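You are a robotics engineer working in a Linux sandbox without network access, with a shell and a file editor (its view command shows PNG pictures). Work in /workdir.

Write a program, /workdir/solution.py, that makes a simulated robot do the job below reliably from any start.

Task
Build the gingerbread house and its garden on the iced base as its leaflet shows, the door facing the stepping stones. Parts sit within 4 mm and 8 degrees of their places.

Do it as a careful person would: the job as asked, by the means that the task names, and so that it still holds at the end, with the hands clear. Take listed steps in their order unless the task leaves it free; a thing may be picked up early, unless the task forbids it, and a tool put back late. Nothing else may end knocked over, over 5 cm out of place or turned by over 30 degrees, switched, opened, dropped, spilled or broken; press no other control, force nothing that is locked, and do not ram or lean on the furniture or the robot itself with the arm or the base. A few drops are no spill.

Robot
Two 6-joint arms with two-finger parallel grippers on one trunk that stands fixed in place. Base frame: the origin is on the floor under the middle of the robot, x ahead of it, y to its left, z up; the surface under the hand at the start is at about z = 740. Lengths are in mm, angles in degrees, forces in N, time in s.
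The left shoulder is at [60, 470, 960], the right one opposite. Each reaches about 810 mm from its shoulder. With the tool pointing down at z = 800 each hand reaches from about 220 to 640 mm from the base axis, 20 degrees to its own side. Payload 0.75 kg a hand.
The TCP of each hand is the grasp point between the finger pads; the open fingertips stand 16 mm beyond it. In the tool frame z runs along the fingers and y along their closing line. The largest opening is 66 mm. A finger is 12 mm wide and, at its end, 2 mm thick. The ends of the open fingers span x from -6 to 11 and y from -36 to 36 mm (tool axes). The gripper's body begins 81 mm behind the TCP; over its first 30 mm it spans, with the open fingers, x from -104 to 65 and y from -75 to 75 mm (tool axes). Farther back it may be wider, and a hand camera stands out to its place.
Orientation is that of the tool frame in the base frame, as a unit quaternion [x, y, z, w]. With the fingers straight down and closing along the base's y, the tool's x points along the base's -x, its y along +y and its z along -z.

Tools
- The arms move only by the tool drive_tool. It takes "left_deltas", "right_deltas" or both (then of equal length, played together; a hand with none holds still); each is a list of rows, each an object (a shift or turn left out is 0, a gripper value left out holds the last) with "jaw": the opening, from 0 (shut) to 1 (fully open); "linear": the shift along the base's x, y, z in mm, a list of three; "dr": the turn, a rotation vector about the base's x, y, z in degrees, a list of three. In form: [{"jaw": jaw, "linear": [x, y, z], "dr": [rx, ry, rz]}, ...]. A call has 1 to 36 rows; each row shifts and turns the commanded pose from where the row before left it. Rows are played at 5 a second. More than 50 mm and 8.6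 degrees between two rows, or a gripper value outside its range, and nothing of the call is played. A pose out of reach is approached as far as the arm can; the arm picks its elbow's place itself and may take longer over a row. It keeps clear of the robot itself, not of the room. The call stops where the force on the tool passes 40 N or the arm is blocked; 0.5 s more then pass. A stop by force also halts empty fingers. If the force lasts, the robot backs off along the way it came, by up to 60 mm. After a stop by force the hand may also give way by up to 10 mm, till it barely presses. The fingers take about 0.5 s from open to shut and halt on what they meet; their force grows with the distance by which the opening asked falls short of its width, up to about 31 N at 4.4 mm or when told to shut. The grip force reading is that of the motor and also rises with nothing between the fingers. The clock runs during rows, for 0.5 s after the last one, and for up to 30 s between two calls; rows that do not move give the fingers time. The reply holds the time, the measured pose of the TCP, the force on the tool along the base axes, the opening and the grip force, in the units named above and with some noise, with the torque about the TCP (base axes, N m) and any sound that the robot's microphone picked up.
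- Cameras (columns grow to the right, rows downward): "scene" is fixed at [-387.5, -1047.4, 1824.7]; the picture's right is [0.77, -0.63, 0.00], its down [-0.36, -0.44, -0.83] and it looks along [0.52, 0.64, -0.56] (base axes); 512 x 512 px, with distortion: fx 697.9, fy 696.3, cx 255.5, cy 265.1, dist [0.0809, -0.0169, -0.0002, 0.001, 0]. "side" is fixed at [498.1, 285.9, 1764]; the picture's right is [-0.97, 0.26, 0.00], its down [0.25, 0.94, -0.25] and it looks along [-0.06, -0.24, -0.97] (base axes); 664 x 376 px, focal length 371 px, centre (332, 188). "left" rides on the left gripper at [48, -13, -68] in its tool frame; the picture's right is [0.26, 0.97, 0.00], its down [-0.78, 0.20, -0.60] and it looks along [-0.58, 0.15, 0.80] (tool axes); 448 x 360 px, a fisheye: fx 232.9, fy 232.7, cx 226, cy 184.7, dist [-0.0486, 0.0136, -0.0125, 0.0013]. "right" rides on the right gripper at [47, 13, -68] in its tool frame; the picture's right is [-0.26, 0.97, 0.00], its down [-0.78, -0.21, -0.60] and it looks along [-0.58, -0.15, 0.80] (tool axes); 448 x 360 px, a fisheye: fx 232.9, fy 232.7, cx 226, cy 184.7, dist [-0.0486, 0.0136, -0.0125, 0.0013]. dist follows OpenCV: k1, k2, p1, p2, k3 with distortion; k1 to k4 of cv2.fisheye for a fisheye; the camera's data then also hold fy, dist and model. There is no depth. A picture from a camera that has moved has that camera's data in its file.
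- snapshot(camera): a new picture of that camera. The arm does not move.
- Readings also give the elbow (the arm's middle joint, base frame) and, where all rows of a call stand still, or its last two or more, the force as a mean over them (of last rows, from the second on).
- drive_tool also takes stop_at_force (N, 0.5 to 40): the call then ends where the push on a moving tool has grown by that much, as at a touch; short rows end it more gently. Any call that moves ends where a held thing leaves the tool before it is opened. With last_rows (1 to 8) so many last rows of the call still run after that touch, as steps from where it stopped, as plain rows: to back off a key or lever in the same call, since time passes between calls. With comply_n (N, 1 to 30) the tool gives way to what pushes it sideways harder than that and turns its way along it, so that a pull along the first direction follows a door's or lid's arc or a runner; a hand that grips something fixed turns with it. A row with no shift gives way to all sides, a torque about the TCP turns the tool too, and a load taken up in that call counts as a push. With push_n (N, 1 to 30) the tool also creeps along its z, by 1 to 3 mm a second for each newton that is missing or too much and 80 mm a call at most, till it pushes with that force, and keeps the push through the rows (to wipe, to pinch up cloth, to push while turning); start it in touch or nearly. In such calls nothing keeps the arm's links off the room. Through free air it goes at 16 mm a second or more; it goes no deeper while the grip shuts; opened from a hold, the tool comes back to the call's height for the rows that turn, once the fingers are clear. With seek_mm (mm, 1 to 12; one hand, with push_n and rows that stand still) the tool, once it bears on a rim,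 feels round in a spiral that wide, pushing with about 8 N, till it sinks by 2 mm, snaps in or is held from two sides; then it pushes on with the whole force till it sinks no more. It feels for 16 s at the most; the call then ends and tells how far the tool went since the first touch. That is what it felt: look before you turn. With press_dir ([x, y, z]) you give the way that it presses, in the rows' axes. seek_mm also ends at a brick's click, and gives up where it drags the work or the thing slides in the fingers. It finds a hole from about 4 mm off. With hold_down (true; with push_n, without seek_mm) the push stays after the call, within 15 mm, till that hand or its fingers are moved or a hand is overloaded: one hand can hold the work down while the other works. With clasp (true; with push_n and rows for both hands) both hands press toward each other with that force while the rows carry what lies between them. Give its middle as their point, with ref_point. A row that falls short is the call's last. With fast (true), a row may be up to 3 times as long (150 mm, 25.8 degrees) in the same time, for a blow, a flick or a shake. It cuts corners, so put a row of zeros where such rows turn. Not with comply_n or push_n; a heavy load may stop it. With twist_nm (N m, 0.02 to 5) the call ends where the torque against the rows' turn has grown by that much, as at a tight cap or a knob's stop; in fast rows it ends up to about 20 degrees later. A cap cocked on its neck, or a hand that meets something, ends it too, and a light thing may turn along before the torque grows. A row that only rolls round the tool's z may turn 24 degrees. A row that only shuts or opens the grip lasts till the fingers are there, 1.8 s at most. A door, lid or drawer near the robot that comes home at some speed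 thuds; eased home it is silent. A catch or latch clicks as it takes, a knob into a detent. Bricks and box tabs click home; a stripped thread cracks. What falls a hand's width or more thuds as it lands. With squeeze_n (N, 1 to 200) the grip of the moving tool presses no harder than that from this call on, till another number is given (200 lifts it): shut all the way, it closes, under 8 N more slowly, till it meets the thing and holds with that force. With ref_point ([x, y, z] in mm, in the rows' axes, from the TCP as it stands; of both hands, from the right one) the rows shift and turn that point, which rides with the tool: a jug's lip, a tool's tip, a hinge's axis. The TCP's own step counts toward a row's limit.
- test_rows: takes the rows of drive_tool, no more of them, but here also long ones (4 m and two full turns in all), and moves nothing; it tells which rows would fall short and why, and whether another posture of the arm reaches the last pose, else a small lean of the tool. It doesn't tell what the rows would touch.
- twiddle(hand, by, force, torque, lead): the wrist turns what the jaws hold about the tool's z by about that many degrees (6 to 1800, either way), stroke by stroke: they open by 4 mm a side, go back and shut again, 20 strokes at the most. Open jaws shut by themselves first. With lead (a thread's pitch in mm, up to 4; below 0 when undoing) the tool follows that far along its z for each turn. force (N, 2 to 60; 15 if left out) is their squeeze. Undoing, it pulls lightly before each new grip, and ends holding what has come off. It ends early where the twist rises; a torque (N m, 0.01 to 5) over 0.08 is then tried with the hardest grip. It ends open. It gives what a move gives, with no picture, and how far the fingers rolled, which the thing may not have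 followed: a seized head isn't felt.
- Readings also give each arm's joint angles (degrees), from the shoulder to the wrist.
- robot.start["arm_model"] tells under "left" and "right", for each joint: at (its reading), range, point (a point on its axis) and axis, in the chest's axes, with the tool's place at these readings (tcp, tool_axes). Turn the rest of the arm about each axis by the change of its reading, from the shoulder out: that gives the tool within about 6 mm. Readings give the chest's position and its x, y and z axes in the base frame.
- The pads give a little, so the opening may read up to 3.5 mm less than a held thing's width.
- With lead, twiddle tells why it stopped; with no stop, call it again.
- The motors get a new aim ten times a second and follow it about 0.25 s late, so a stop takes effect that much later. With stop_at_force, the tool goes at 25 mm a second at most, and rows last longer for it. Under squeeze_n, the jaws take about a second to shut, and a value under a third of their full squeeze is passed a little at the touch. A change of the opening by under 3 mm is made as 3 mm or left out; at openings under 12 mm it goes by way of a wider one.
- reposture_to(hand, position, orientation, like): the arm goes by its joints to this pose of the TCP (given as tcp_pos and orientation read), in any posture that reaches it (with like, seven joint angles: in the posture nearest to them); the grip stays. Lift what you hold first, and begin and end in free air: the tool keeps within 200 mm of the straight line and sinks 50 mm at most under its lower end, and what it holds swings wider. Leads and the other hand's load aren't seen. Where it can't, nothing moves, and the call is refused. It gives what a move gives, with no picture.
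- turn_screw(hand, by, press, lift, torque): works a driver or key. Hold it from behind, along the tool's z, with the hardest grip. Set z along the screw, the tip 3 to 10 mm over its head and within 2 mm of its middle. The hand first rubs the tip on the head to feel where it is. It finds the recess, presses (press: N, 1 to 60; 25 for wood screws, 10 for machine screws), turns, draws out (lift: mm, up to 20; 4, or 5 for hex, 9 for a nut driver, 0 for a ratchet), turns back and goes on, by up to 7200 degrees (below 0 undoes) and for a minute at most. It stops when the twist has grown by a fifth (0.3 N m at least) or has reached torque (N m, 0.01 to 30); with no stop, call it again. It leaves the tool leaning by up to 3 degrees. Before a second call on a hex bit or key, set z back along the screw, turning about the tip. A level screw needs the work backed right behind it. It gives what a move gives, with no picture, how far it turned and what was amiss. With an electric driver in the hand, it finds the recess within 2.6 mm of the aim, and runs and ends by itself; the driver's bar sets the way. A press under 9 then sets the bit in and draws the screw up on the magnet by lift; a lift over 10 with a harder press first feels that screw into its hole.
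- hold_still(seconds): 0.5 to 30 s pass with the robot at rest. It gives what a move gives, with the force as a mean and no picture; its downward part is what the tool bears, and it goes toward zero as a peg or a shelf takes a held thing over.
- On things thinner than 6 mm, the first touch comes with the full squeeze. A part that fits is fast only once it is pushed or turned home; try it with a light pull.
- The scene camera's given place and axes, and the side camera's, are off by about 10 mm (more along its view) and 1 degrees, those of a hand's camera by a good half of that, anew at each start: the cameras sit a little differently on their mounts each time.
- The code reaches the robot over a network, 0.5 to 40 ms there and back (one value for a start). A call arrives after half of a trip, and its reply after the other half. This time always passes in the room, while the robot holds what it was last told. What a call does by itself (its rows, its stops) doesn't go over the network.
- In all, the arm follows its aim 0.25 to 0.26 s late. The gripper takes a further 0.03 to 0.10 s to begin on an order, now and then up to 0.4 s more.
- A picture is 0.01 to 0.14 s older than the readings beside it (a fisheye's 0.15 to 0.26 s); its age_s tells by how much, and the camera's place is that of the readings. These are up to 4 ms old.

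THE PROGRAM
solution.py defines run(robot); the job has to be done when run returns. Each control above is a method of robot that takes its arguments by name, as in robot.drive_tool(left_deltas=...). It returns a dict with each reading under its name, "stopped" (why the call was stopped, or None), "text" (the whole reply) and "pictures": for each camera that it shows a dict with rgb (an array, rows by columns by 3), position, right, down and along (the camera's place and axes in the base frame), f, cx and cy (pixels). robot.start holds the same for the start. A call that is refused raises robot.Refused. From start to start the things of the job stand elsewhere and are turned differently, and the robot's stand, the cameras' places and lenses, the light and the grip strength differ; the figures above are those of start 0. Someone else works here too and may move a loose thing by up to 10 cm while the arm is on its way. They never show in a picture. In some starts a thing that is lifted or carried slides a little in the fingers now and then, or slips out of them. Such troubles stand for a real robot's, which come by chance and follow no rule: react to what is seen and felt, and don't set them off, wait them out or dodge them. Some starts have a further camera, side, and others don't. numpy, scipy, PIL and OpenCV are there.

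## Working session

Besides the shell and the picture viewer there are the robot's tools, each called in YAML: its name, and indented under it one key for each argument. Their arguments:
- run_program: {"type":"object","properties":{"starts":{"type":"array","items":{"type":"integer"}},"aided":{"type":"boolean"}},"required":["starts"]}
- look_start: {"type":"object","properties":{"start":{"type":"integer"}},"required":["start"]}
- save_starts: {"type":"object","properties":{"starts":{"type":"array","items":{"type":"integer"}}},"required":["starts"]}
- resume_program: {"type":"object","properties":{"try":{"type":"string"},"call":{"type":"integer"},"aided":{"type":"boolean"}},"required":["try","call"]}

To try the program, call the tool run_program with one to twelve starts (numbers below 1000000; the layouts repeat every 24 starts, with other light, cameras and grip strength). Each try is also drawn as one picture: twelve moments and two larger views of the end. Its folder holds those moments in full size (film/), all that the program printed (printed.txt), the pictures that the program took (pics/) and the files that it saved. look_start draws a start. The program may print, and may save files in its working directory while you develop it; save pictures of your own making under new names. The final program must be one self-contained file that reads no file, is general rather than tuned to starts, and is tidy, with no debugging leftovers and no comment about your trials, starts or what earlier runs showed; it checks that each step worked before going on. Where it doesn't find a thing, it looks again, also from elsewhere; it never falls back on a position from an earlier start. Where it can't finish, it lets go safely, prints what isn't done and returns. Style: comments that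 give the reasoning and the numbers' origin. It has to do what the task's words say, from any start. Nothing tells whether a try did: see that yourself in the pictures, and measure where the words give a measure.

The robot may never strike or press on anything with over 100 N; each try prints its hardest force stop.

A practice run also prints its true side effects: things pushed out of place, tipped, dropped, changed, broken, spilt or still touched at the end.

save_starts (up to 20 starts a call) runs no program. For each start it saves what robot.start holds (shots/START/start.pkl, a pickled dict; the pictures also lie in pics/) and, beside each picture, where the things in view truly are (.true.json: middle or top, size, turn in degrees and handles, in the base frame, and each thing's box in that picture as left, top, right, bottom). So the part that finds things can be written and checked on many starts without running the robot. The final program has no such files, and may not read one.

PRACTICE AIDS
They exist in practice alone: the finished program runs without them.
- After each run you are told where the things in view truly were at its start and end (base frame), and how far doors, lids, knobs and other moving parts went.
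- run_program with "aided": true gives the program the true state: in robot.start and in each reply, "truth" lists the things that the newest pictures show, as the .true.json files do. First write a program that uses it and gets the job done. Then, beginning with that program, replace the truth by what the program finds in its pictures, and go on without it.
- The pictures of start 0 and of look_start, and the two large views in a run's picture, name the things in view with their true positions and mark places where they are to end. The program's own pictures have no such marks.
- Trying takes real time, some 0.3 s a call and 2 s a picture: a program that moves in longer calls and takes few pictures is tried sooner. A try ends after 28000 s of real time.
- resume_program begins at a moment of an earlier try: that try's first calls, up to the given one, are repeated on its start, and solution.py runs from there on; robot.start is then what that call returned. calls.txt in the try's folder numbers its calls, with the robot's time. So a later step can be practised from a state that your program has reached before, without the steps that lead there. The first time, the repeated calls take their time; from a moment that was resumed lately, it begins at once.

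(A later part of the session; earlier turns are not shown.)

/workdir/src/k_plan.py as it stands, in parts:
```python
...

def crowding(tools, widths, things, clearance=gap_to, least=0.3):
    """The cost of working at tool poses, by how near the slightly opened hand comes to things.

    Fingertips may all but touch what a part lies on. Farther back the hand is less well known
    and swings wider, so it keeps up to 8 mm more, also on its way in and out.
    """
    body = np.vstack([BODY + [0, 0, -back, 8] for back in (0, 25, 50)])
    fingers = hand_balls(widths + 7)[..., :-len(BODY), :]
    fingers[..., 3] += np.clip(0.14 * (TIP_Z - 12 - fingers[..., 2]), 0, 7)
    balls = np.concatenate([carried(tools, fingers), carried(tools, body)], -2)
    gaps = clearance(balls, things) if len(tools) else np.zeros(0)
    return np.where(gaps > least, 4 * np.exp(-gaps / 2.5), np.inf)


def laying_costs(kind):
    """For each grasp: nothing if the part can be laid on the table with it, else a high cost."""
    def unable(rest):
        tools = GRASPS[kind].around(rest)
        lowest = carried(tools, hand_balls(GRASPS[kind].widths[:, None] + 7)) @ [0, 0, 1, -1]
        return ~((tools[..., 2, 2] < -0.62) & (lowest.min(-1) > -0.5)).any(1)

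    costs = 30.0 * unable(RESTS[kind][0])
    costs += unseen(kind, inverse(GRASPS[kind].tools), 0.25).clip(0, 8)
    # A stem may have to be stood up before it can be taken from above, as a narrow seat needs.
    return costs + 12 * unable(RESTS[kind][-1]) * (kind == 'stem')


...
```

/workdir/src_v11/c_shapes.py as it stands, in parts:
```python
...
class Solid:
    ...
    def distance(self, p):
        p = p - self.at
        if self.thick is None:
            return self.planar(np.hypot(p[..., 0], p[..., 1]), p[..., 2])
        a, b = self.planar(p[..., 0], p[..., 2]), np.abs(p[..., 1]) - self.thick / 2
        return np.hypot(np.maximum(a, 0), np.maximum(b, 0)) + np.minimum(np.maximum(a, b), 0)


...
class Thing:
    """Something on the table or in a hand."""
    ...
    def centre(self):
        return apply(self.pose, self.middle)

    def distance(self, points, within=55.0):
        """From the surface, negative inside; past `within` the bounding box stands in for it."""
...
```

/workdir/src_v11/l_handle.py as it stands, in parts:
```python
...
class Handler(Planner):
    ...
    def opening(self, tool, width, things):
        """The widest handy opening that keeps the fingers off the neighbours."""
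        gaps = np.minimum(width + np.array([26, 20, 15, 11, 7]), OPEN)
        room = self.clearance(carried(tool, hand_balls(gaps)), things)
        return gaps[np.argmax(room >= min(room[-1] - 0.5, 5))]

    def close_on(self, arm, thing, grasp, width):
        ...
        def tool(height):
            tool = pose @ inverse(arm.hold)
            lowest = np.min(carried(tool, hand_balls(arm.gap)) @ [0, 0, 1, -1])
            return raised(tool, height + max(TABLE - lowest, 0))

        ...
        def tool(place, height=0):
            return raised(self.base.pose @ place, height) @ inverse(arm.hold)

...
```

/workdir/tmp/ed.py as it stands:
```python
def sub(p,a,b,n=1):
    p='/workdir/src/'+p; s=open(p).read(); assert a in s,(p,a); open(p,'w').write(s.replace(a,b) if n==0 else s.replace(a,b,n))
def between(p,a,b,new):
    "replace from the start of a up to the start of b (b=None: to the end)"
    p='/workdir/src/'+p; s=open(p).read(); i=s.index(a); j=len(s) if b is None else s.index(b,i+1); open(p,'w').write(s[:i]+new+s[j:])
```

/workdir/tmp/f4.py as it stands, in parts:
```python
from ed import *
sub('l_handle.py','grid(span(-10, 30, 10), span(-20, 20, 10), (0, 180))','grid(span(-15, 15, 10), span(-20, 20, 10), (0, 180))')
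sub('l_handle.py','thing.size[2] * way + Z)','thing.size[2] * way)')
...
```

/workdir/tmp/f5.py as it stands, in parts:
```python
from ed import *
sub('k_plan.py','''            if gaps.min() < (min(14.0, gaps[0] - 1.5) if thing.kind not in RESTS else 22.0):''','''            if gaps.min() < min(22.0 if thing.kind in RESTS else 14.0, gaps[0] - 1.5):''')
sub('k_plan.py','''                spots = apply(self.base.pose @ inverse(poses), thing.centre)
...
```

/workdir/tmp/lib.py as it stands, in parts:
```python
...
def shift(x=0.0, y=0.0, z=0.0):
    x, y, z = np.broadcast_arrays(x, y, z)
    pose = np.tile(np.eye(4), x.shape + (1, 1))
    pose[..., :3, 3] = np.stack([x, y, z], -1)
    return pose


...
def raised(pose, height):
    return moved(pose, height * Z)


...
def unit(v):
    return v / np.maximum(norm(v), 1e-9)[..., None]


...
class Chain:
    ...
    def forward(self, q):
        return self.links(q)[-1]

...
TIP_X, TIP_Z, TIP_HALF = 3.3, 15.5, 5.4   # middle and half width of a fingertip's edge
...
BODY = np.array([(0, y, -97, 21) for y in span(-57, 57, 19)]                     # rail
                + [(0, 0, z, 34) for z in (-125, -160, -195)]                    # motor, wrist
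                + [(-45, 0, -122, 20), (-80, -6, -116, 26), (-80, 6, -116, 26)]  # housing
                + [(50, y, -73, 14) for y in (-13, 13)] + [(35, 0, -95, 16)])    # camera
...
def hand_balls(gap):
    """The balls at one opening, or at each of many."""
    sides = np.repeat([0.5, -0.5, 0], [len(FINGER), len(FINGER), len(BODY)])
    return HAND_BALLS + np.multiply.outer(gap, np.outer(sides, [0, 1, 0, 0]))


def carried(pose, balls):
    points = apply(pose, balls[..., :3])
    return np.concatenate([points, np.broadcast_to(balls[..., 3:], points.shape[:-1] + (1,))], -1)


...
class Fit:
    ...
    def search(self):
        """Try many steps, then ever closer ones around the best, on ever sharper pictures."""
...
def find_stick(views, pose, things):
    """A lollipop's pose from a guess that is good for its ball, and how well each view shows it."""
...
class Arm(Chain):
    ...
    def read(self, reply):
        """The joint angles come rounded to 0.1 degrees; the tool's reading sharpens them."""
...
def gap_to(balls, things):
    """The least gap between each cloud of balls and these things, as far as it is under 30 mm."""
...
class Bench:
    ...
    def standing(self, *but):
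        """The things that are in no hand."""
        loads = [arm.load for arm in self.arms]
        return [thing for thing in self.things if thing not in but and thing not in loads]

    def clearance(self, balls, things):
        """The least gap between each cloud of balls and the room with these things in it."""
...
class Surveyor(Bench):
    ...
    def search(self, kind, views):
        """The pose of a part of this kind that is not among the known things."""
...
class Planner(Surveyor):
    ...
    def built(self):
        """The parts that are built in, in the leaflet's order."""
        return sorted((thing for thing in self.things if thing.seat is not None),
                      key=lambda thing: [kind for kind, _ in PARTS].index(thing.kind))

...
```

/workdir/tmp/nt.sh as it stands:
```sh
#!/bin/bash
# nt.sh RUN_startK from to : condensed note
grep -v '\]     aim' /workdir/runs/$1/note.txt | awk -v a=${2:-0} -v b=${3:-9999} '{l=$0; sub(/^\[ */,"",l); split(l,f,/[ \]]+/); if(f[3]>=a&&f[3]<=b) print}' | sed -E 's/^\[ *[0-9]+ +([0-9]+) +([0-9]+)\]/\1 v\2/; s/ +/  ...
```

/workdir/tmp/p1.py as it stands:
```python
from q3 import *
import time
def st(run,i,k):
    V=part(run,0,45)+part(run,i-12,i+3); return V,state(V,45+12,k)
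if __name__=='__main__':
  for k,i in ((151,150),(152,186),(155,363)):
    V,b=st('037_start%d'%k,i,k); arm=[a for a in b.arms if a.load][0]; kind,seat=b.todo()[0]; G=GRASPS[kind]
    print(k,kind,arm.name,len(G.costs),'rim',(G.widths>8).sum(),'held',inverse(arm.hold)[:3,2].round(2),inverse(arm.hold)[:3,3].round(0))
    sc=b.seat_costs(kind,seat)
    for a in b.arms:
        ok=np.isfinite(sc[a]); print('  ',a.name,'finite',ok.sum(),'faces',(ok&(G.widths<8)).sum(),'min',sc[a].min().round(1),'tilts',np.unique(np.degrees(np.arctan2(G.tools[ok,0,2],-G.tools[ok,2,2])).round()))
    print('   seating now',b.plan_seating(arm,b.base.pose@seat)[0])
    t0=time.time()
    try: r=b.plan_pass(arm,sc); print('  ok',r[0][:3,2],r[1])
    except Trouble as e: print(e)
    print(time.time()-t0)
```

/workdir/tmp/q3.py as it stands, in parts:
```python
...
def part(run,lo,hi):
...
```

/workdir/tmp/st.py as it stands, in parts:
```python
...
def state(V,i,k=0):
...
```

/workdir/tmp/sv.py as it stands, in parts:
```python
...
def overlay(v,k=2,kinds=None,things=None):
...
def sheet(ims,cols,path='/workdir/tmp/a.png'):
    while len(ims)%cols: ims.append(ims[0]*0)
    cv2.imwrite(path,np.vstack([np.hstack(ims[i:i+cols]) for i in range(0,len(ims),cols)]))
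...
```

View /workdir/tmp/a.png

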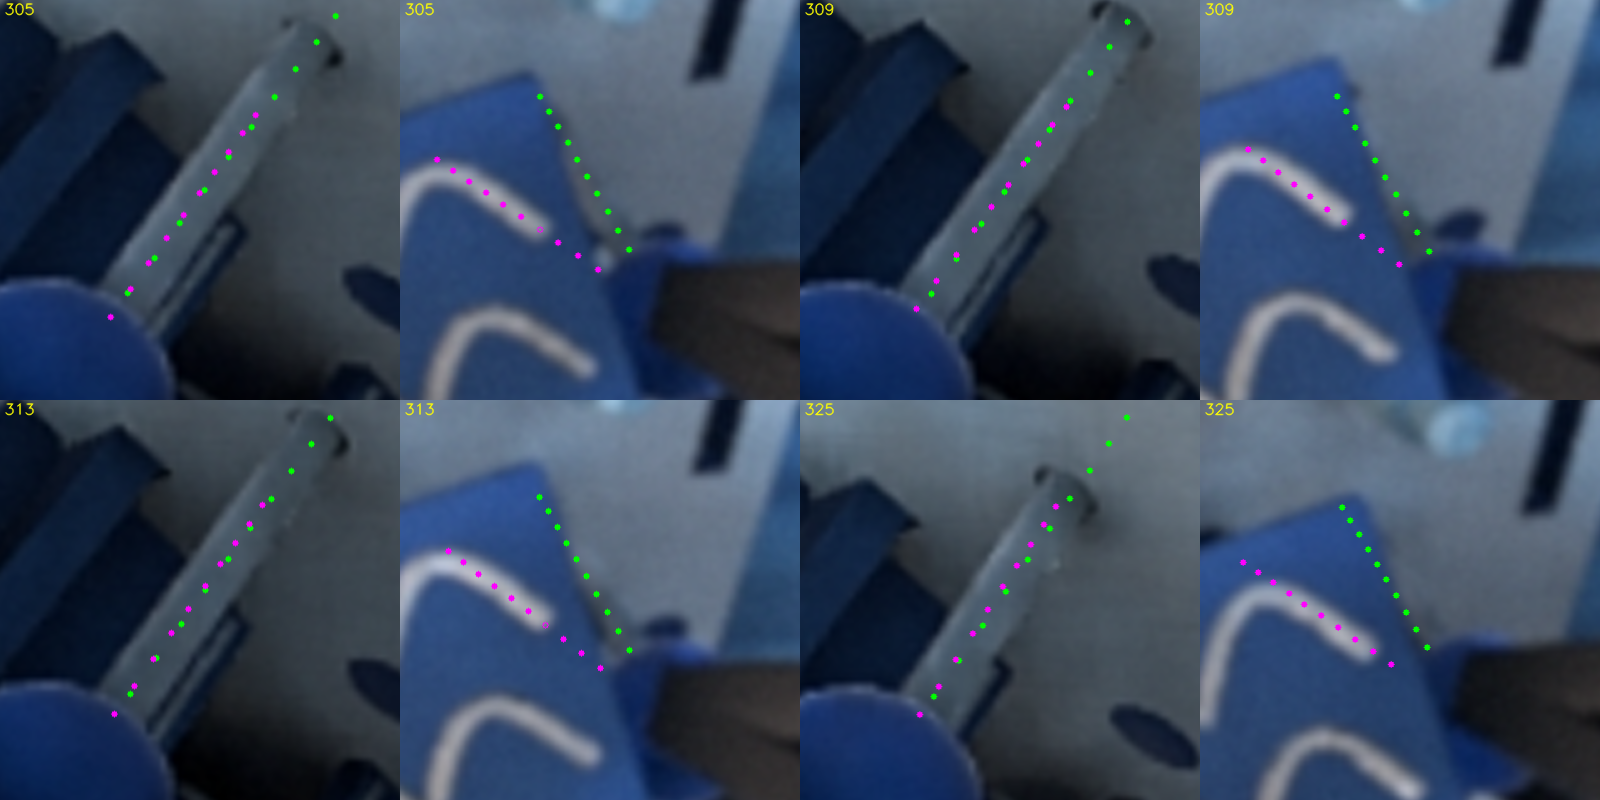

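```bash
cd /workdir/tmp; cat > r19.py <<'E'
from q3 import *
run='042_start193'; i=309
V=part(run,i,i+4)
before=[p for k,p,s,h in V[0].d['things'] if h][0]
things=[S.Thing(k,p) for k,p,s,h in V[0].d['things'] if s]
pose,sc=S.find_stick(V[:2],before,things)
print([(t.kind,t.centre.round()) for t in things])
v=V[1]
for d in (14,30,45):
    P=pose[:3,3]-d*pose[:3,2]; ray=P+np.arange(0,120,3)[:,None]*unit(v.eye-P)
    for t in things:
        if t.kind in('roof','door gable','window gable'): 
            D=t.distance(ray); print(d,P.round(),t.kind,D.min().round(1),D.argmin()*3)
im=overlay(v,3); cv2.imwrite('a.png',np.uint8(im))
E
python3 r19.py; cat ../src/c_shapes.py
```

```text
[('window gable', array([411., -18., 803.])), ('footed tree', array([286.,  -8., 782.])), ('door gable', array([410.,  62., 803.])), ('wall', array([368.,  22., 779.])), ('pointed tree', array([285.,  67., 795.])), ('pointed tree', array([286.,  -8., 795.])), ('footed tree', array([285.,  67., 782.])), ('wall', array([452.,  22., 779.])), ('roof', array([448.,  22., 834.])), ('candy stick', array([410.,  22., 858.])), ('lollipop', array([460., 102., 775.])), ('roof', array([373.,  22., 834.])), ('stem', array([332.,  96., 766.]))]
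14 [375.  97. 793.] window gable 84.4 96
14 [375.  97. 793.] door gable 20.9 39
14 [375.  97. 793.] roof 64.1 12
14 [375.  97. 793.] roof 4.3 30
30 [377.  92. 777.] window gable 82.2 99
30 [377.  92. 777.] door gable 12.7 45
30 [377.  92. 777.] roof 72.0 24
30 [377.  92. 777.] roof 0.0 36
45 [379.  88. 763.] window gable 80.1 102
45 [379.  88. 763.] door gable 7.1 54
45 [379.  88. 763.] roof 79.0 39
45 [379.  88. 763.] roof 6.8 45


# ---------------------------------------------------------------------------------------------
# The kit's shapes, measured on close-up pictures of its parts
# ---------------------------------------------------------------------------------------------

class Solid:
    """An outline in x and z, either `thick` along y or else spun about z; its origin is `at`."""
    CELL, RIM = 0.5, 60.0   # the distance map's cell size and how far it extends past the outline

    def __init__(self, half, thick=None, at=(0, 0, 0)):
        half = np.array(half, float)
        self.half, self.thick, self.at = half, thick, np.array(at, float)
        self.outline = np.vstack([half, [p * [-1, 1] for p in half[::-1] if p[0] > 0]])
        self.low, high = self.outline.min(0) - self.RIM, self.outline.max(0) + self.RIM
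        inside = np.zeros(np.ceil((high - self.low) / self.CELL).astype(int)[::-1], np.uint8)
        corners = np.round((self.outline - self.low) / self.CELL * 16).astype(np.int32)
        cv2.fillPoly(inside, [corners], 1, shift=4)
        outward, inward = (cv2.distanceTransform(m, cv2.DIST_L2, 5) for m in (1 - inside, inside))
        self.map = (outward - np.maximum(inward - 1, 0)) * self.CELL
        width, bottom, top = half[:, 0].max(), half[:, 1].min(), half[:, 1].max()
        self.centre = self.at + (bottom + top) / 2 * Z
        self.size = np.array([width, thick / 2 if thick else width, (top - bottom) / 2])

    def planar(self, x, z):
        """Distance from the outline, negative inside; never more than about RIM."""
        rows, columns = self.map.shape
        i = np.clip((z - self.low[1]) / self.CELL + 0.5, 0, rows - 1).astype(np.intp)
        j = np.clip((x - self.low[0]) / self.CELL + 0.5, 0, columns - 1).astype(np.intp)
        return self.map[i, j]

    def distance(self, p):
        p = p - self.at
        if self.thick is None:
            return self.planar(np.hypot(p[..., 0], p[..., 1]), p[..., 2])
        a, b = self.planar(p[..., 0], p[..., 2]), np.abs(p[..., 1]) - self.thick / 2
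        return np.hypot(np.maximum(a, 0), np.maximum(b, 0)) + np.minimum(np.maximum(a, b), 0)


def box(x, y, z, at=(0, 0, 0)):
    return Solid([(x / 2, 0), (x / 2, z)], y, at)


# Each kind is a list of solids in one frame: z up, the origin in the middle of its underside
# (a lollipop's in its ball, the candy stick's halfway along).
BALL = 52.0   # from the middle of a lollipop's ball to the end of its stick
BALL_RADIUS, STICK_RADIUS = 11.25, 2.3
KNOB = -6 * X
SOLIDS = {
    'wall': [Solid([(54, 0), (54, 60), (45.6, 60), (44.1, 57), (44.1, 32), (35.9, 32), (35.9, 57),
                    (34.4, 60)], 7)],
    'window gable': [Solid([(36.4, 0), (37.9, 3), (37.9, 23.3), (46.1, 23.3), (46.1, 3), (47.6, 0),
                            (55.5, 0), (55.5, 20), (59.5, 34), (66.7, 42), (62.8, 45.8),
                            (56, 42.6), (0, 90)], 7)],
    'footed tree': [Solid([(15, 0), (15, 9), (26, 9), (15.5, 31), (20.3, 31), (11, 49.5),
                           (15, 49.5), (7.2, 67), (5.1, 67), (3.6, 64), (3.6, 38)], 6)],
    'pointed tree': [Solid([(3.6, 29.5), (3.6, 3), (5.1, 0), (26, 0), (15.5, 22), (20.3, 22),
                            (11, 40.5), (15, 40.5), (0, 74)], 6)],
    'fence': [Solid([(25, 0), (25, 32), (19.35, 38), (13.7, 32), (13.7, 21), (5.65, 21),
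                     (5.65, 32), (0, 38)], 6)],
    # A roof's plate, the pad under it that fits between the gables, and the meringue on top.
    'roof': [box(73, 120, 6.7, 1.8 * Z), box(50, 69, 1.8),
             Solid([(9.4, 8), (9.6, 20), (6.6, 25.3), (0, 31)], at=KNOB)],
    'candy stick': [Solid([(4.5, -55), (4.5, 55)])],
    'lollipop': [Solid([(1.2, -BALL), (STICK_RADIUS, 1.5 - BALL)] + [
        (BALL_RADIUS * np.sin(a), -BALL_RADIUS * np.cos(a)) for a in np.linspace(0.2, np.pi, 16)])],
    'stem': [Solid([(2.6, 0), (4, 2), (4, 14), (9, 14), (9.3, 19), (6.5, 36), (4, 36), (4, 42),
                    (2.4, 44)])],
    'cap': [Solid([(13.4, 0), (14.8, 2.8), (13.9, 8), (9.3, 15.3)])],
    'base': [box(268, 200, 2), box(256, 188, 18)],
    'rack': [box(277, 198, 16)],
    'block': [box(80, 190, 20)],
    'leaflet': [Solid([(125, 0), (0, 270)], 420)],   # an A3 card that leans back on its stand
}
SOLIDS['door gable'] = [Solid([(0, 39), (6.3, 37.3), (10.8, 32.8), (12.5, 26.5), (12.5, 0)]
                              + [tuple(p) for p in SOLIDS['window gable'][0].half], 7)]
PLATES = ('wall', 'window gable', 'door gable', 'footed tree', 'pointed tree', 'fence')
HOLDERS = ('base', 'rack', 'block')

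# The base: x toward the trees, -y toward the fences. Its slots (x, y, size in x and y) and holes
# (x, y, radius) leave a part some 0.6 mm of play to each side.
BASE_TOP, SLOT_DEPTH, HOLE_DEPTH = 18.0, 9.0, 14.0
SLOTS = [(-77, 28, 8.2, 109.3), (7, 28, 8.2, 109.3), (90, 57, 31.3, 7.2), (90, -18, 31.3, 7.2),
         (-95, -81, 51.3, 7.2), (30, -81, 51.3, 7.2), (92, -81, 51.3, 7.2)]
HOLES = [(-85, -52, 2.8), (2, -52, 2.8), (43, -47, 4.4)]
STONES = [(-35, -30, 6.1), (-39, -46, 6.1), (-32, -62, 6.1), (-35, -80, 6.1)]
SUNK, PLANTED = BASE_TOP - SLOT_DEPTH, BASE_TOP - HOLE_DEPTH
PITCH = 40.2   # of the gables' slopes
# A roof lies on the slopes with its eave in the gables' hooks, scallops hanging down.
ROOF_SEAT = shift(56, 0, BASE_TOP + 42.6) @ turn(1, PITCH) @ shift(-35.7, 0, -1.8)

# The leaflet, picture by picture: what goes where on the base. The order within a picture is free.
LEAFLET = [
    [('wall', flat(x, 28, 90, SUNK)) for x in (-77, 7)],
    [('window gable', flat(-35, 68, 0, BASE_TOP)), ('door gable', flat(-35, -12, 0, BASE_TOP))],
    [('roof', flat(-35, 28, yaw, 0) @ ROOF_SEAT) for yaw in (0, 180)],
    [('candy stick', shift(-35, 28, BASE_TOP + 100) @ turn(0, 90))],
    [('footed tree', flat(90, y, 0, SUNK)) for y in (57, -18)],
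    [('pointed tree', flat(90, y, 90, BASE_TOP)) for y in (57, -18)],
    [('stem', shift(43, -47, PLANTED))]
    + [('lollipop', shift(x, -52, PLANTED + BALL)) for x in (-85, 2)],
    [('cap', shift(43, -47, PLANTED + 36))],
    [('fence', flat(x, -81, 0, SUNK)) for x in (-95, 30, 92)],
]
PARTS = sum(LEAFLET, [])
# No finger fits into the groove between the roofs, so the candy stick's seat is where it is let go.
FALL = {'candy stick': 5.8}   # from there to where it comes to rest

# The ways in which a loose part lies on a level top, as its pose over that top; steadiest first.
RESTS = {kind: [shift(z=SOLIDS[kind][0].thick / 2) @ turn(0, 90)] for kind in PLATES}
RESTS.update({'roof': [shift()], 'candy stick': [shift(z=4.5) @ turn(0, 90)],
              'lollipop': [shift(z=BALL_RADIUS) @ turn(0, 79.8)],
              'stem': [shift(z=9.2) @ turn(0, 99.4) @ shift(z=-19), shift()],
              'cap': [shift(), shift(z=15.3) @ turn(0, 180)]})


class Thing:
    """Something on the table or in a hand."""

    def __init__(self, kind, pose):
        self.kind, self.pose = kind, pose
        self.seat = None   # once built in: its pose on the base
        self.lost = False   # it is not at its pose any more
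        self.cramped = False   # no grasp was found for it where it lies
        solids = SOLIDS[kind]
        low = np.min([solid.centre - solid.size for solid in solids], axis=0)
        high = np.max([solid.centre + solid.size for solid in solids], axis=0)
        self.middle, self.size = (low + high) / 2, (high - low) / 2

    @property
    def centre(self):
        return apply(self.pose, self.middle)

    def distance(self, points, within=55.0):
        """From the surface, negative inside; past `within` the bounding box stands in for it."""
        local = (points - self.pose[:3, 3]) @ self.pose[:3, :3]
        out = norm(np.maximum(np.abs(local - self.middle) - self.size, 0))
        near = out < within
        out[near] = np.min([solid.distance(local[near]) for solid in SOLIDS[self.kind]], axis=0)
        return out


# ---------------------------------------------------------------------------------------------
# The hand as a cloud of balls (x, y, z, radius in the tool frame)
# ---------------------------------------------------------------------------------------------

TIP_X, TIP_Z, TIP_HALF = 3.3, 15.5, 5.4   # middle and half width of a fingertip's edge


def finger_balls():
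    """A finger is a wedge that widens by 0.3 and thickens by 0.36 mm for each mm from its tip."""
    balls = []
    for depth in (1, 3, 6, 10, 14, 19, 25, 32, 40, 50, 60, 72, 85):
        grown = min(depth, 68)
        radius, half = 1 + 0.14 * grown, TIP_HALF + 0.3 * grown
        for x in np.linspace(radius - half, half - radius, 4):
            balls.append((TIP_X - 0.03 * grown + x, 0.08 * grown + radius, TIP_Z - depth, radius))
    return np.array(balls)


FINGER = finger_balls()
BODY = np.array([(0, y, -97, 21) for y in span(-57, 57, 19)]                     # rail
                + [(0, 0, z, 34) for z in (-125, -160, -195)]                    # motor, wrist
                + [(-45, 0, -122, 20), (-80, -6, -116, 26), (-80, 6, -116, 26)]  # housing
                + [(50, y, -73, 14) for y in (-13, 13)] + [(35, 0, -95, 16)])    # camera
CORNERS = BODY[[0, 6, 9, 12]]   # for a rough check: the rail's ends, the wrist and the housing
HAND_BALLS = np.vstack([FINGER, FINGER * [1, -1, 1, 1], BODY])
OPEN = 66.0   # the largest opening


def hand_balls(gap):
    """The balls at one opening, or at each of many."""
    sides = np.repeat([0.5, -0.5, 0], [len(FINGER), len(FINGER), len(BODY)])
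    return HAND_BALLS + np.multiply.outer(gap, np.outer(sides, [0, 1, 0, 0]))


def carried(pose, balls):
    points = apply(pose, balls[..., :3])
    return np.concatenate([points, np.broadcast_to(balls[..., 3:], points.shape[:-1] + (1,))], -1)


def part_balls(solid):
    """Balls along a solid's rim, or along its axis if it is round."""
    if solid.thick is None:
        heights = np.linspace(solid.half[0, 1], solid.half[-1, 1], 14)[1:-1]
        return np.c_[0 * heights, 0 * heights, heights, np.interp(heights, *solid.half.T[::-1])]
    points, normals = along(np.vstack([solid.outline, solid.outline[:1]]), 14)
    radius = min(solid.size)
    if solid.size[2] == radius:   # a slab that lies flat
        x, y = grid(*(np.linspace(radius - s, s - radius, 6) for s in solid.size[:2]))
        return np.c_[x, y, 0 * x + radius, 0 * x + radius]
    return np.insert(points - radius * normals, [1, 2], [0, radius], axis=1)


def along(corners, step):
    """Points along an open, anticlockwise 2D polyline, each with its outward normal."""
    points, normals = [], []
    for a, b in zip(corners[:-1], corners[1:]):
        count = max(1, round(norm(b - a) / step))
        points += [a + (b - a) * (k + 0.5) / count for k in range(count)]
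        normals += [unit(b - a)[::-1] * [1, -1]] * count
    return np.array(points), np.array(normals)


FOREARM_BALLS = np.array([(0, 0, z, 38.0) for z in span(0, 300, 37.5)])
PART_BALLS = {kind: np.vstack([part_balls(solid) + [*solid.at, 0] for solid in solids])
              for kind, solids in SOLIDS.items()}
```

View /workdir/tmp/a.png

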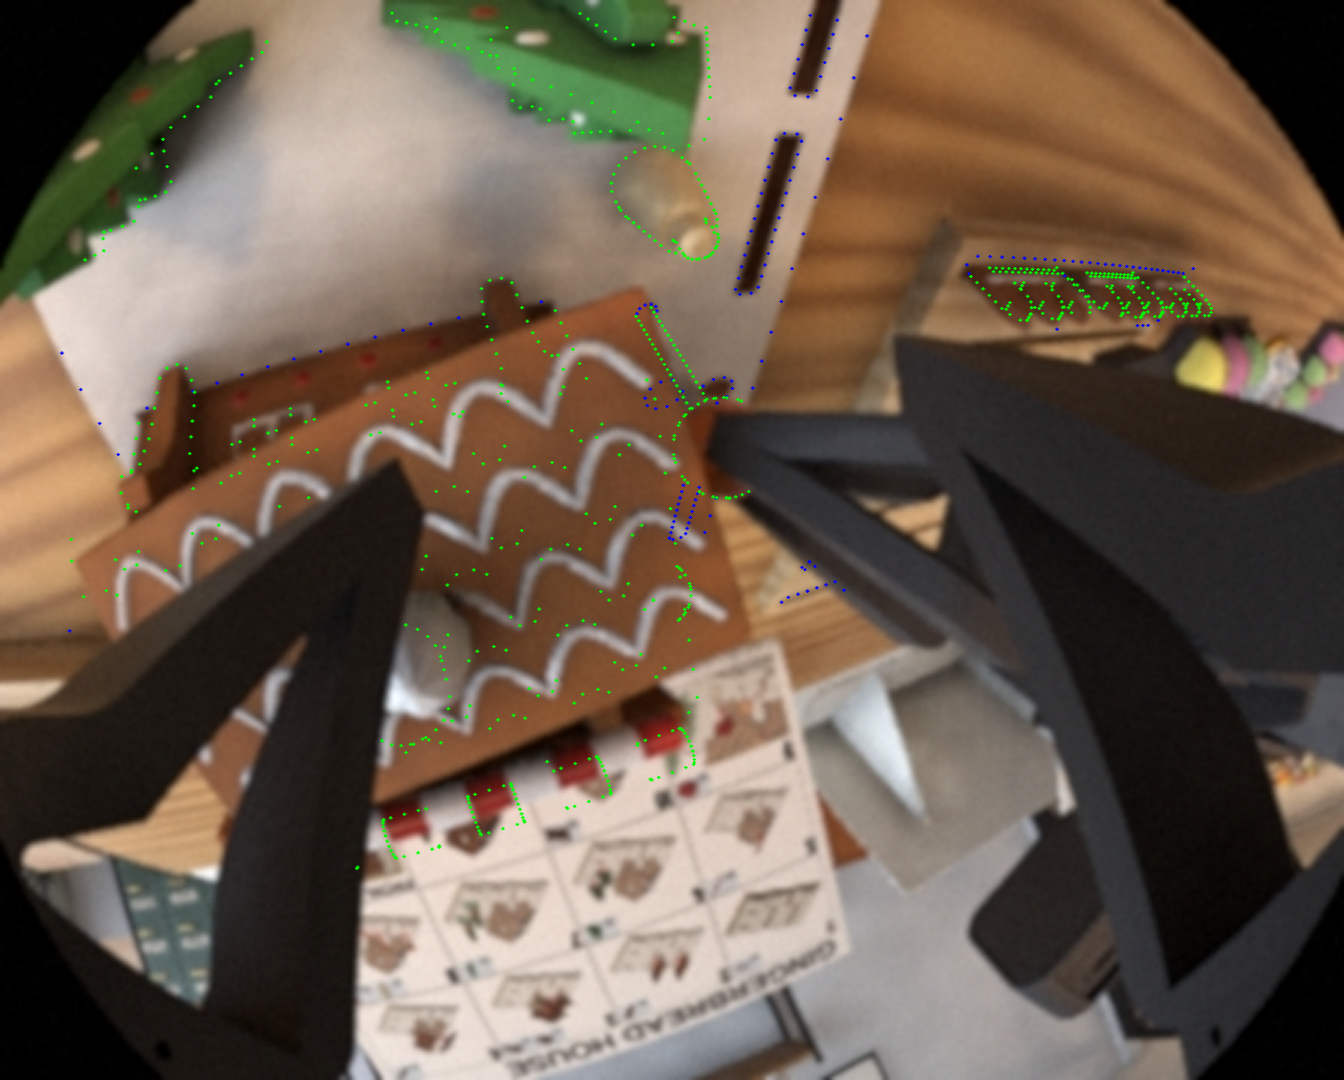

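```bash
cd /workdir/tmp; cat > r20.py <<'E'
from q3 import *
run='042_start193'
V=part(run,225,312); last=None
for i,v in enumerate(V,225):
    r=[(t['name'],np.round(t['centre']).tolist(),t.get('turn')) for t in v.d['truth'] or [] if 'roof' in t['name'] or 'candy' in t['name']]
    if r!=last: print(i,v.d['arm'],round(v.d['t']),r); last=r
E
python3 r20.py | cut -c1-230 | tail -40; W=150 bash nt.sh 042_start193 276 304
```

```text
225 left 1366 [('roof panel', [374.0, 20.0, 832.0], None), ('roof panel', [448.0, 18.0, 832.0], None)]
278 right 1777 [('roof panel', [366.0, 24.0, 831.0], None), ('roof panel', [448.0, 18.0, 832.0], None)]
1738 v277 inspect lollipop [317 -86 746]m0.48 n172 [-0.1 0.1 0.6 0.9 22.5 7.1]
1764 v278 pregrasp m0.80 n79 [0.9 -0.6 0 -0.3 6.6 2]
1774 v278 closed 20.8/23 force 5.8 [1.2 1 -1.7 -0.3 0.1 -0.1]
1777 v279 gauge v1 UNSEEN try0 m0.34 n30 [2 1.7 2.4 0 0 -0] sc [0.42] turn 4 
1777 v279 pick True lollipop [317 -86 770] right tilt 1 gap 20.8 slack 32
1798 v280 gauge v1 try0 m0.88 n26 [-0.4 -0.8 1.9 -0 0 0] sc [0.56] turn 0 
1807 v280 put_down [260 -94 751]
1820 v282 inspect lollipop [259 -120 749]m0.91 n168 [-0.2 -6.3 0.2 -2.8 -1.8 -2.1]
1834 v283 pregrasp m0.98 n92 [-0.2 0.4 -0 3.2 -0.4 0.7]
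1845 v283 closed 20.6/23 force 5.6 [0 -1 -0 0.1 0 0]
1848 v284 gauge v1 try0 m1.00 n23 [-0.9 0.9 2.2 -0 0 -0] sc [0.57] turn 0 
1848 v284 pick True lollipop [260 -120 765] left tilt 19 gap 20.5 slack 19
1859 v285 gauge v1 try0 m0.92 n25 [0.1 -0.2 -1.3 -0 0 -0] sc [0.38] turn 4 
1868 v287 gauge v2 try0 m0.87 n23 [-0.7 0.4 2.2 -0 -0 0] sc [0.56 0.29] turn 1 
1868 v287 lower lollipop left tilt 62 slack 20
1877 v289 gauge v2 try0 m0.84 n25 [-0.4 -0.5 0.9 0 0 -0] sc [0.45 0.52] turn 3 TIP [-0.6 1.9 8.9] lean 3
1881 v291 gauge v2 try0 m0.87 n21 [-0.2 1.2 -0.8 0 -0 0] sc [0.48 0.47] turn 0 TIP [-0.1 0.3 6.6] lean 0
1885 v293 gauge v2 try0 m0.76 n22 [-0.2 0.6 -0.3 0 -0 0] sc [0.42 0.55] turn 2 TIP [-1.3 -0.9 -2.8] lean 2
1892 v295 verify SEATED lollipop [460 101 775]m0.73 n139 [-1.9 3.3 -1.2 -3.7 -2.3 -1.1]
1918 v296 inspect lollipop [374 -119 747]m0.97 n81 [0.3 -1.4 -0 2.4 -1.8 -0.4]
1940 v297 pregrasp m0.90 n80 [0.8 1.3 -0 -1.3 0.1 0.1]
1950 v297 closed 20.3/23 force 4.3 [-0 0.5 -0.3 -0 0.1 -0.2]
1954 v298 gauge v1 try0 m1.00 n26 [-0.6 -0.7 0.9 -0 0 0] sc [0.54] turn 1 
1954 v298 pick True lollipop [374 -119 767] right tilt 2 gap 20.3 slack 29
1981 v299 gauge v1 try0 m0.96 n27 [0.1 0.1 -0.2 -0 -0 0] sc [0.54] turn 0 
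1990 v299 put_down [328 -95 751]
1996 v300 inspect lollipop [334 -114 748]m1.00 n79 [-0.5 -0.7 0 -0.6 -2.6 -1]
2020 v301 pregrasp m0.93 n89 [0.2 -1.6 -0 1.7 0.9 0.1]
2030 v301 closed 20.3/23 force 6.3 [-0.9 -0.1 -0.8 0 -0.1 0.2]
2033 v302 gauge v1 try0 m0.97 n29 [0.6 0.4 1.1 -0 0 0] sc [0.63] turn 0 
2033 v302 pick True lollipop [332 -114 767] left tilt 28 gap 20.3 slack 19
2044 v303 gauge v1 try0 m0.94 n31 [-0.7 0.7 1.7 -0 0 -0] sc [0.56] turn 0 
```

```bash
cd /workdir/tmp; cat > r21.py <<'E'
from p1 import *
run='042_start193'
V,b=st(run,277,193); arm=b.arms[1]
W=part(run,276,280)
roofs=[t for t in b.built() if t.kind=='roof']; roof=min(roofs,key=lambda t:t.centre[0])
for v in W:
    if v.d['arm']!='right': continue
    T=arm.forward(v.d['reading']+v.d['zero']); print(round(v.d['t']),T[:3,3].round(),T[:3,:3].round(2).T.tolist())
    print([(t['name'],np.round(t['centre']).tolist(),t.get('turn_deg',t.get('yaw'))) for t in v.d['truth'] if 'roof' in t['name'] or 'lolli' in t['name']])
T=arm.forward(W[2].d['reading']+W[2].d['zero'])
for dz in (0,-12,-24,-30):
    B=S.carried(S.raised(T,dz),S.hand_balls(45)); d=roof.distance(B[:,:3])-B[:,3]; j=d.argmin(); print(dz,d.min().round(1),S.hand_balls(45)[j],B[j].round())
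print(W[2].d['truth'][0])
ims=[cv2.resize(overlay(v,2),None,fx=.9,fy=.9) for v in W]; sheet(ims,2)
E
python3 r21.py | cut -c1-330
```

```text
1738 [ 370. -166.  804.] [[0.18, 0.65, 0.74], [0.8, 0.34, -0.49], [-0.57, 0.68, -0.46]]
[('lollipop', [375.0, -121.0, 747.0], 175.0), ('roof panel', [374.0, 20.0, 832.0], 179.0), ('lollipop', [318.0, -88.0, 748.0], -94.0), ('roof panel', [448.0, 18.0, 832.0], -1.0)]
1764 [332. -89. 804.] [[-0.85, 0.51, -0.12], [0.5, 0.86, 0.06], [0.13, -0.01, -0.99]]
[('lollipop', [375.0, -121.0, 747.0], 175.0), ('roof panel', [374.0, 20.0, 832.0], 179.0), ('lollipop', [318.0, -88.0, 748.0], -94.0), ('roof panel', [448.0, 18.0, 832.0], -1.0)]
1777 [339. -87. 785.] [[-0.88, 0.47, -0.02], [0.47, 0.88, 0.0], [0.02, -0.01, -1.0]]
[('lollipop', [375.0, -121.0, 747.0], 175.0), ('roof panel', [366.0, 24.0, 831.0], -168.0), ('lollipop', [317.0, -88.0, 768.0], -94.0), ('roof panel', [448.0, 18.0, 832.0], 0.0)]
1798 [261. -91. 787.] [[-0.5, -0.87, -0.0], [-0.87, 0.5, 0.0], [0.0, 0.0, -1.0]]
[('lollipop', [375.0, -121.0, 747.0], 175.0), ('roof panel', [366.0, 24.0, 831.0], -168.0), ('lollipop', [259.0, -116.0, 771.0], -5.0), ('roof panel', [448.0, 18.0, 832.0], 0.0)]
0 8.5 [ 12.9  32.3 -24.5   6.6] [343. -52. 810.   7.]
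-12 4.7 [ 14.2  34.5 -34.5   8. ] [342. -49. 807.   8.]
-24 1.0 [ 15.5  36.7 -44.5   9.4] [342. -47. 805.   9.]
-30 0.7 [  6.35  38.46 -56.5   10.52] [351. -50. 812.  11.]
{'name': 'iced base', 'centre': [376.0, 47.0, 749.0], 'size': [268.0, 200.0, 18.0], 'yaw': 179.0, 'tilt': 0, 'foot_top_z': [740.0, 758.0]}
```

View /workdir/tmp/a.png

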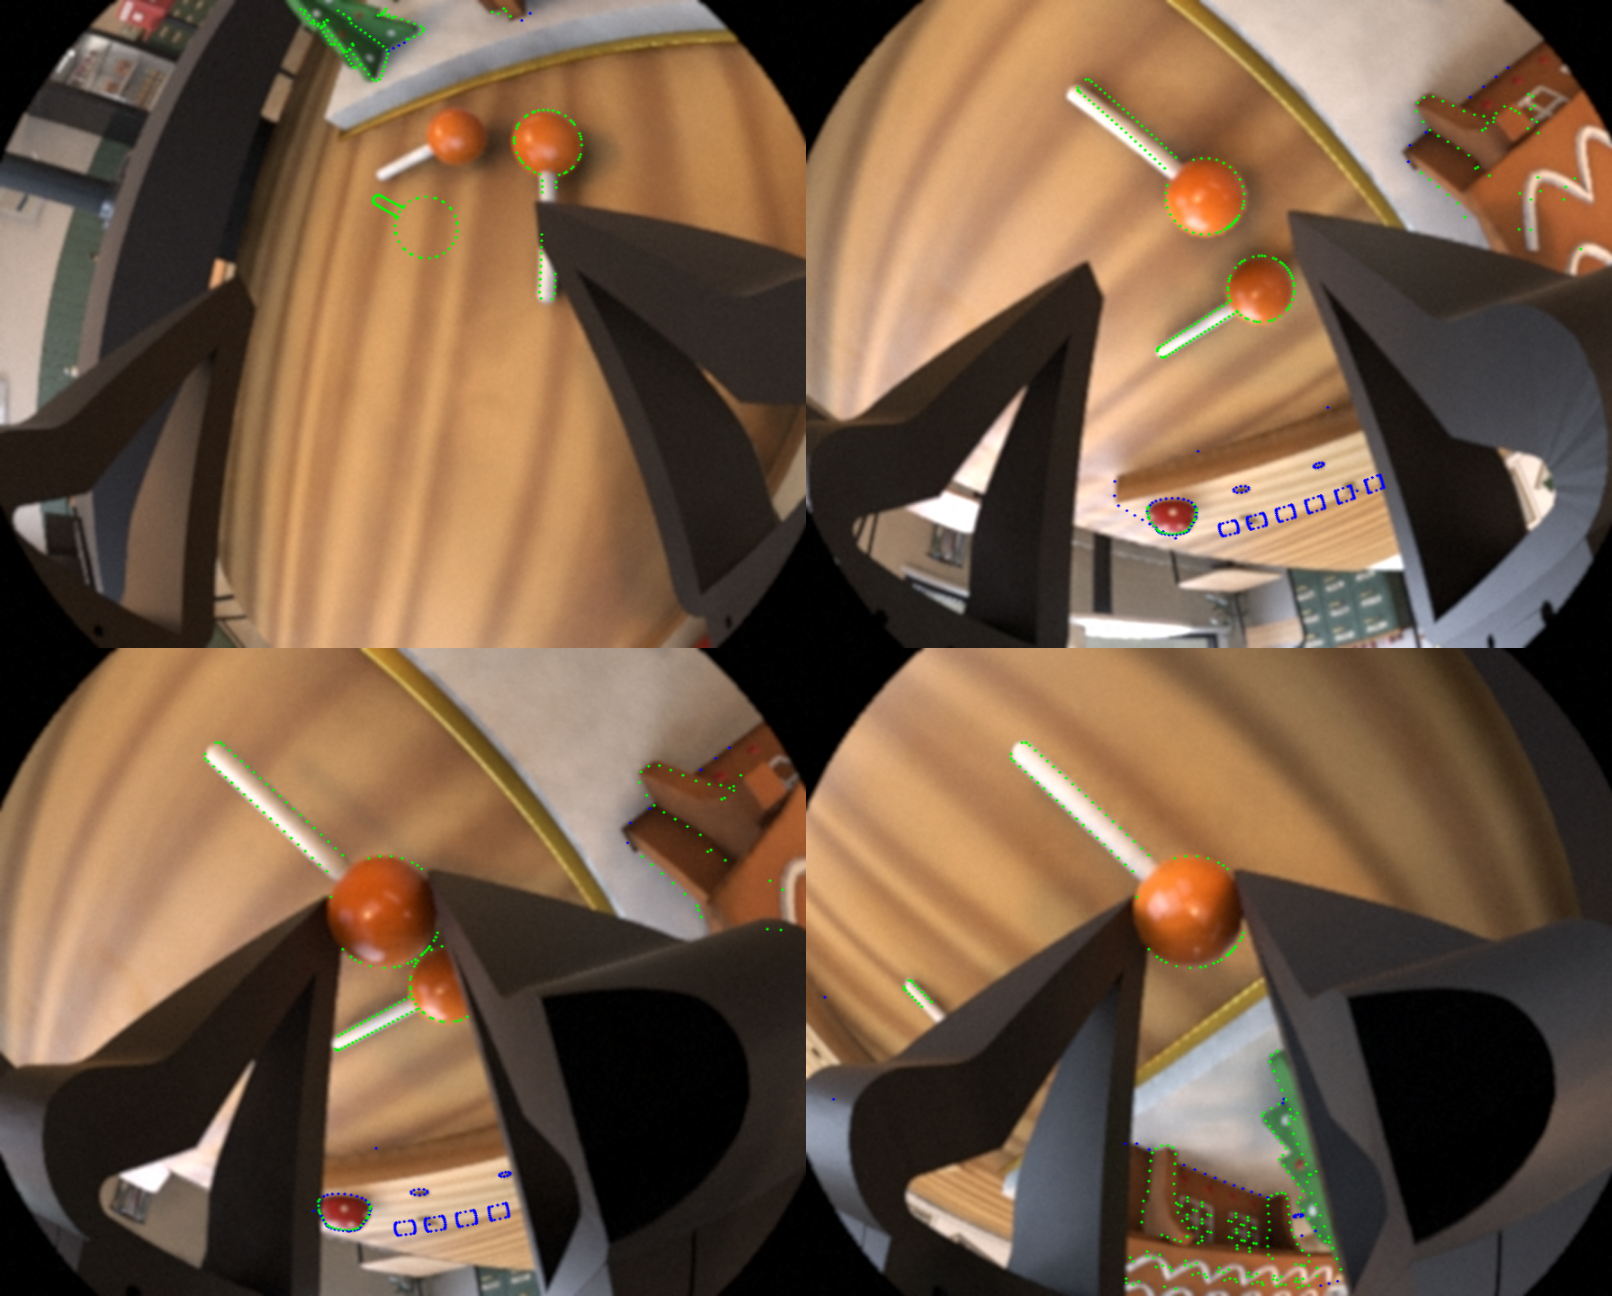

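```bash
cd /workdir/tmp; python3 - <<'E'
from ed import *
between('k_plan.py','def crowding(','def laying_costs','''def padded_fingers(gap):
    """Fingertips may all but touch what a part lies on. Farther back the fingers are less well
    known and swing wider, so they count as up to 7 mm thicker.
    """
    fingers = hand_balls(gap)[..., :-len(BODY), :]
    fingers[..., 3] += np.clip(0.14 * (TIP_Z - 12 - fingers[..., 2]), 0, 7)
    return fingers


def crowding(tools, widths, things, clearance=gap_to, least=0.3):
    """The cost of working at tool poses, by how near the slightly opened hand comes to things.

    Its body keeps 8 mm from them, also on its way in and out.
    """
    body = np.vstack([BODY + [0, 0, -back, 8] for back in (0, 25, 50)])
    balls = np.concatenate([carried(tools, padded_fingers(widths + 7)), carried(tools, body)], -2)
    gaps = clearance(balls, things) if len(tools) else np.zeros(0)
    return np.where(gaps > least, 4 * np.exp(-gaps / 2.5), np.inf)


''')
sub('l_handle.py',"""        return gaps[np.argmax(room >= min(room[-1] - 0.5, 5))]
""","""        spare = gap_to(carried(tool, padded_fingers(gaps)), things)
        return gaps[np.argmax((room >= min(room[-1] - 0.5, 5)) & (spare >= min(spare[-1] - 0.5, 1)))]
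""")
E
cd ..; python3 build.py; cd tmp; cat > r22.py <<'E'
from q3 import *
from collections import Counter
C=Counter()
for k in (174,175,176,177,178,179,180,192,193):
    run='042_start%d'%k; V=part(run,0,9999); txt=open('../runs/%s/note.txt'%run).read().split('\n')
    for j,l in enumerate(txt):
        m=re.match(r'\[ *\d+ +\d+ +(\d+)\] +pregrasp',l)
        if not m or 'pick' not in ' '.join(txt[j+1:j+4]): continue
        w=float(re.search(r'/(\d+)',txt[j+1]).group(1)); i=int(m.group(1))-1
        b=state(V,i,k); arm=[a for a in b.arms if a.name==V[i].d['arm']][0]; tool=arm.pose@shift(z=S.BACK)
        t=min((t for t in b.things if t.kind in S.RESTS),key=lambda t:t.distance(tool[None,:3,3])[0]); things=b.standing(t)
        gaps=np.minimum(w+np.array([26,20,15,11,7]),S.OPEN); room=b.clearance(S.carried(tool,S.hand_balls(gaps)),things)
        old=gaps[np.argmax(room>=min(room[-1]-.5,5))]; new=b.opening(tool,w,things); C[t.kind,old-w,new-w]+=1
        if old!=new: print(k,i,t.kind,old-w,new-w,S.gap_to(S.carried(tool,S.hand_balls(gaps)),things).round(1),S.gap_to(S.carried(tool,S.padded_fingers(gaps)),things).round(1),flush=True)
    del V
for c in sorted(C): print(c,C[c])
E
python3 r22.py
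```

```text
174 65 wall 20.0 15.0 [ 3.   5.8  8.3 10.2 12.2] [-2.3  0.5  2.6  4.1  5.7]
174 146 footed tree 20.0 15.0 [ 3.3  6.   8.2 10.1 11.9] [-2.   0.6  2.9  4.8  6.6]
175 54 wall 20.0 15.0 [ 2.3  5.3  7.8  9.5 11.2] [-3.  -0.7  1.2  2.8  4.5]
176 258 lollipop 20.0 15.0 [2.  3.7 4.6 5.5 6.1] [0.2 0.9 1.8 2.7 3.3]
177 183 pointed tree 26.0 11.0 [7.2 6.9 7.1 7.4 7.7] [ 0.2 -0.1  0.1  0.4  0.7]
Still running in the background as job /tmp/bash_jobs.1000/78bf73d6542a (pid 18289).
```

```bash
cat /tmp/bash_jobs.1000/78bf73d6542a/stdout /tmp/bash_jobs.1000/78bf73d6542a/stderr; free -m; ps aux --sort=-%cpu | head -4
```

```text
174 65 wall 20.0 15.0 [ 3.   5.8  8.3 10.2 12.2] [-2.3  0.5  2.6  4.1  5.7]
174 146 footed tree 20.0 15.0 [ 3.3  6.   8.2 10.1 11.9] [-2.   0.6  2.9  4.8  6.6]
175 54 wall 20.0 15.0 [ 2.3  5.3  7.8  9.5 11.2] [-3.  -0.7  1.2  2.8  4.5]
176 258 lollipop 20.0 15.0 [2.  3.7 4.6 5.5 6.1] [0.2 0.9 1.8 2.7 3.3]
177 183 pointed tree 26.0 11.0 [7.2 6.9 7.1 7.4 7.7] [ 0.2 -0.1  0.1  0.4  0.7]
178 258 lollipop 11.0 7.0 [-1.3  1.   2.3  3.3  4.9] [-3.1 -1.8 -0.5  0.5  1.4]
179 86 wall 11.0 7.0 [-0.7  2.3  4.8  6.8  8.3] [-6.  -3.  -1.4  0.1  1.6]
179 171 footed tree 20.0 15.0 [ 3.6  6.   8.2 10.  11.4] [-3.1 -0.7  1.5  3.3  5.1]
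180 69 wall 26.0 20.0 [ 5.9  8.4 10.5 12.3 14. ] [-0.8  1.6  3.8  5.6  7.2]
192 59 wall 20.0 15.0 [ 3.4  6.1  8.4 10.2 12. ] [-1.9  0.8  3.   4.9  6.6]
192 130 candy stick 26.0 15.0 [-0.1 -0.1 -0.1 -0.1 -0.1] [-2.1 -1.6 -0.6 -0.1 -0.1]
192 141 footed tree 20.0 15.0 [ 2.3  5.1  7.5  9.5 11.4] [-3.1 -0.2  2.2  3.9  5.4]
192 155 footed tree 20.0 15.0 [ 2.7  5.4  7.7  9.6 11.6] [-2.7  0.1  2.4  3.9  5.7]
               total        used        free      shared  buff/cache   available
Mem:            3984        1514        2322          13         409        2469
Swap:              0           0           0
USER       PID %CPU %MEM    VSZ   RSS TTY      STAT START   TIME COMMAND
root        51  1.0  0.0      0     0 ?        S    02:36   7:48 [kswapd0]
```

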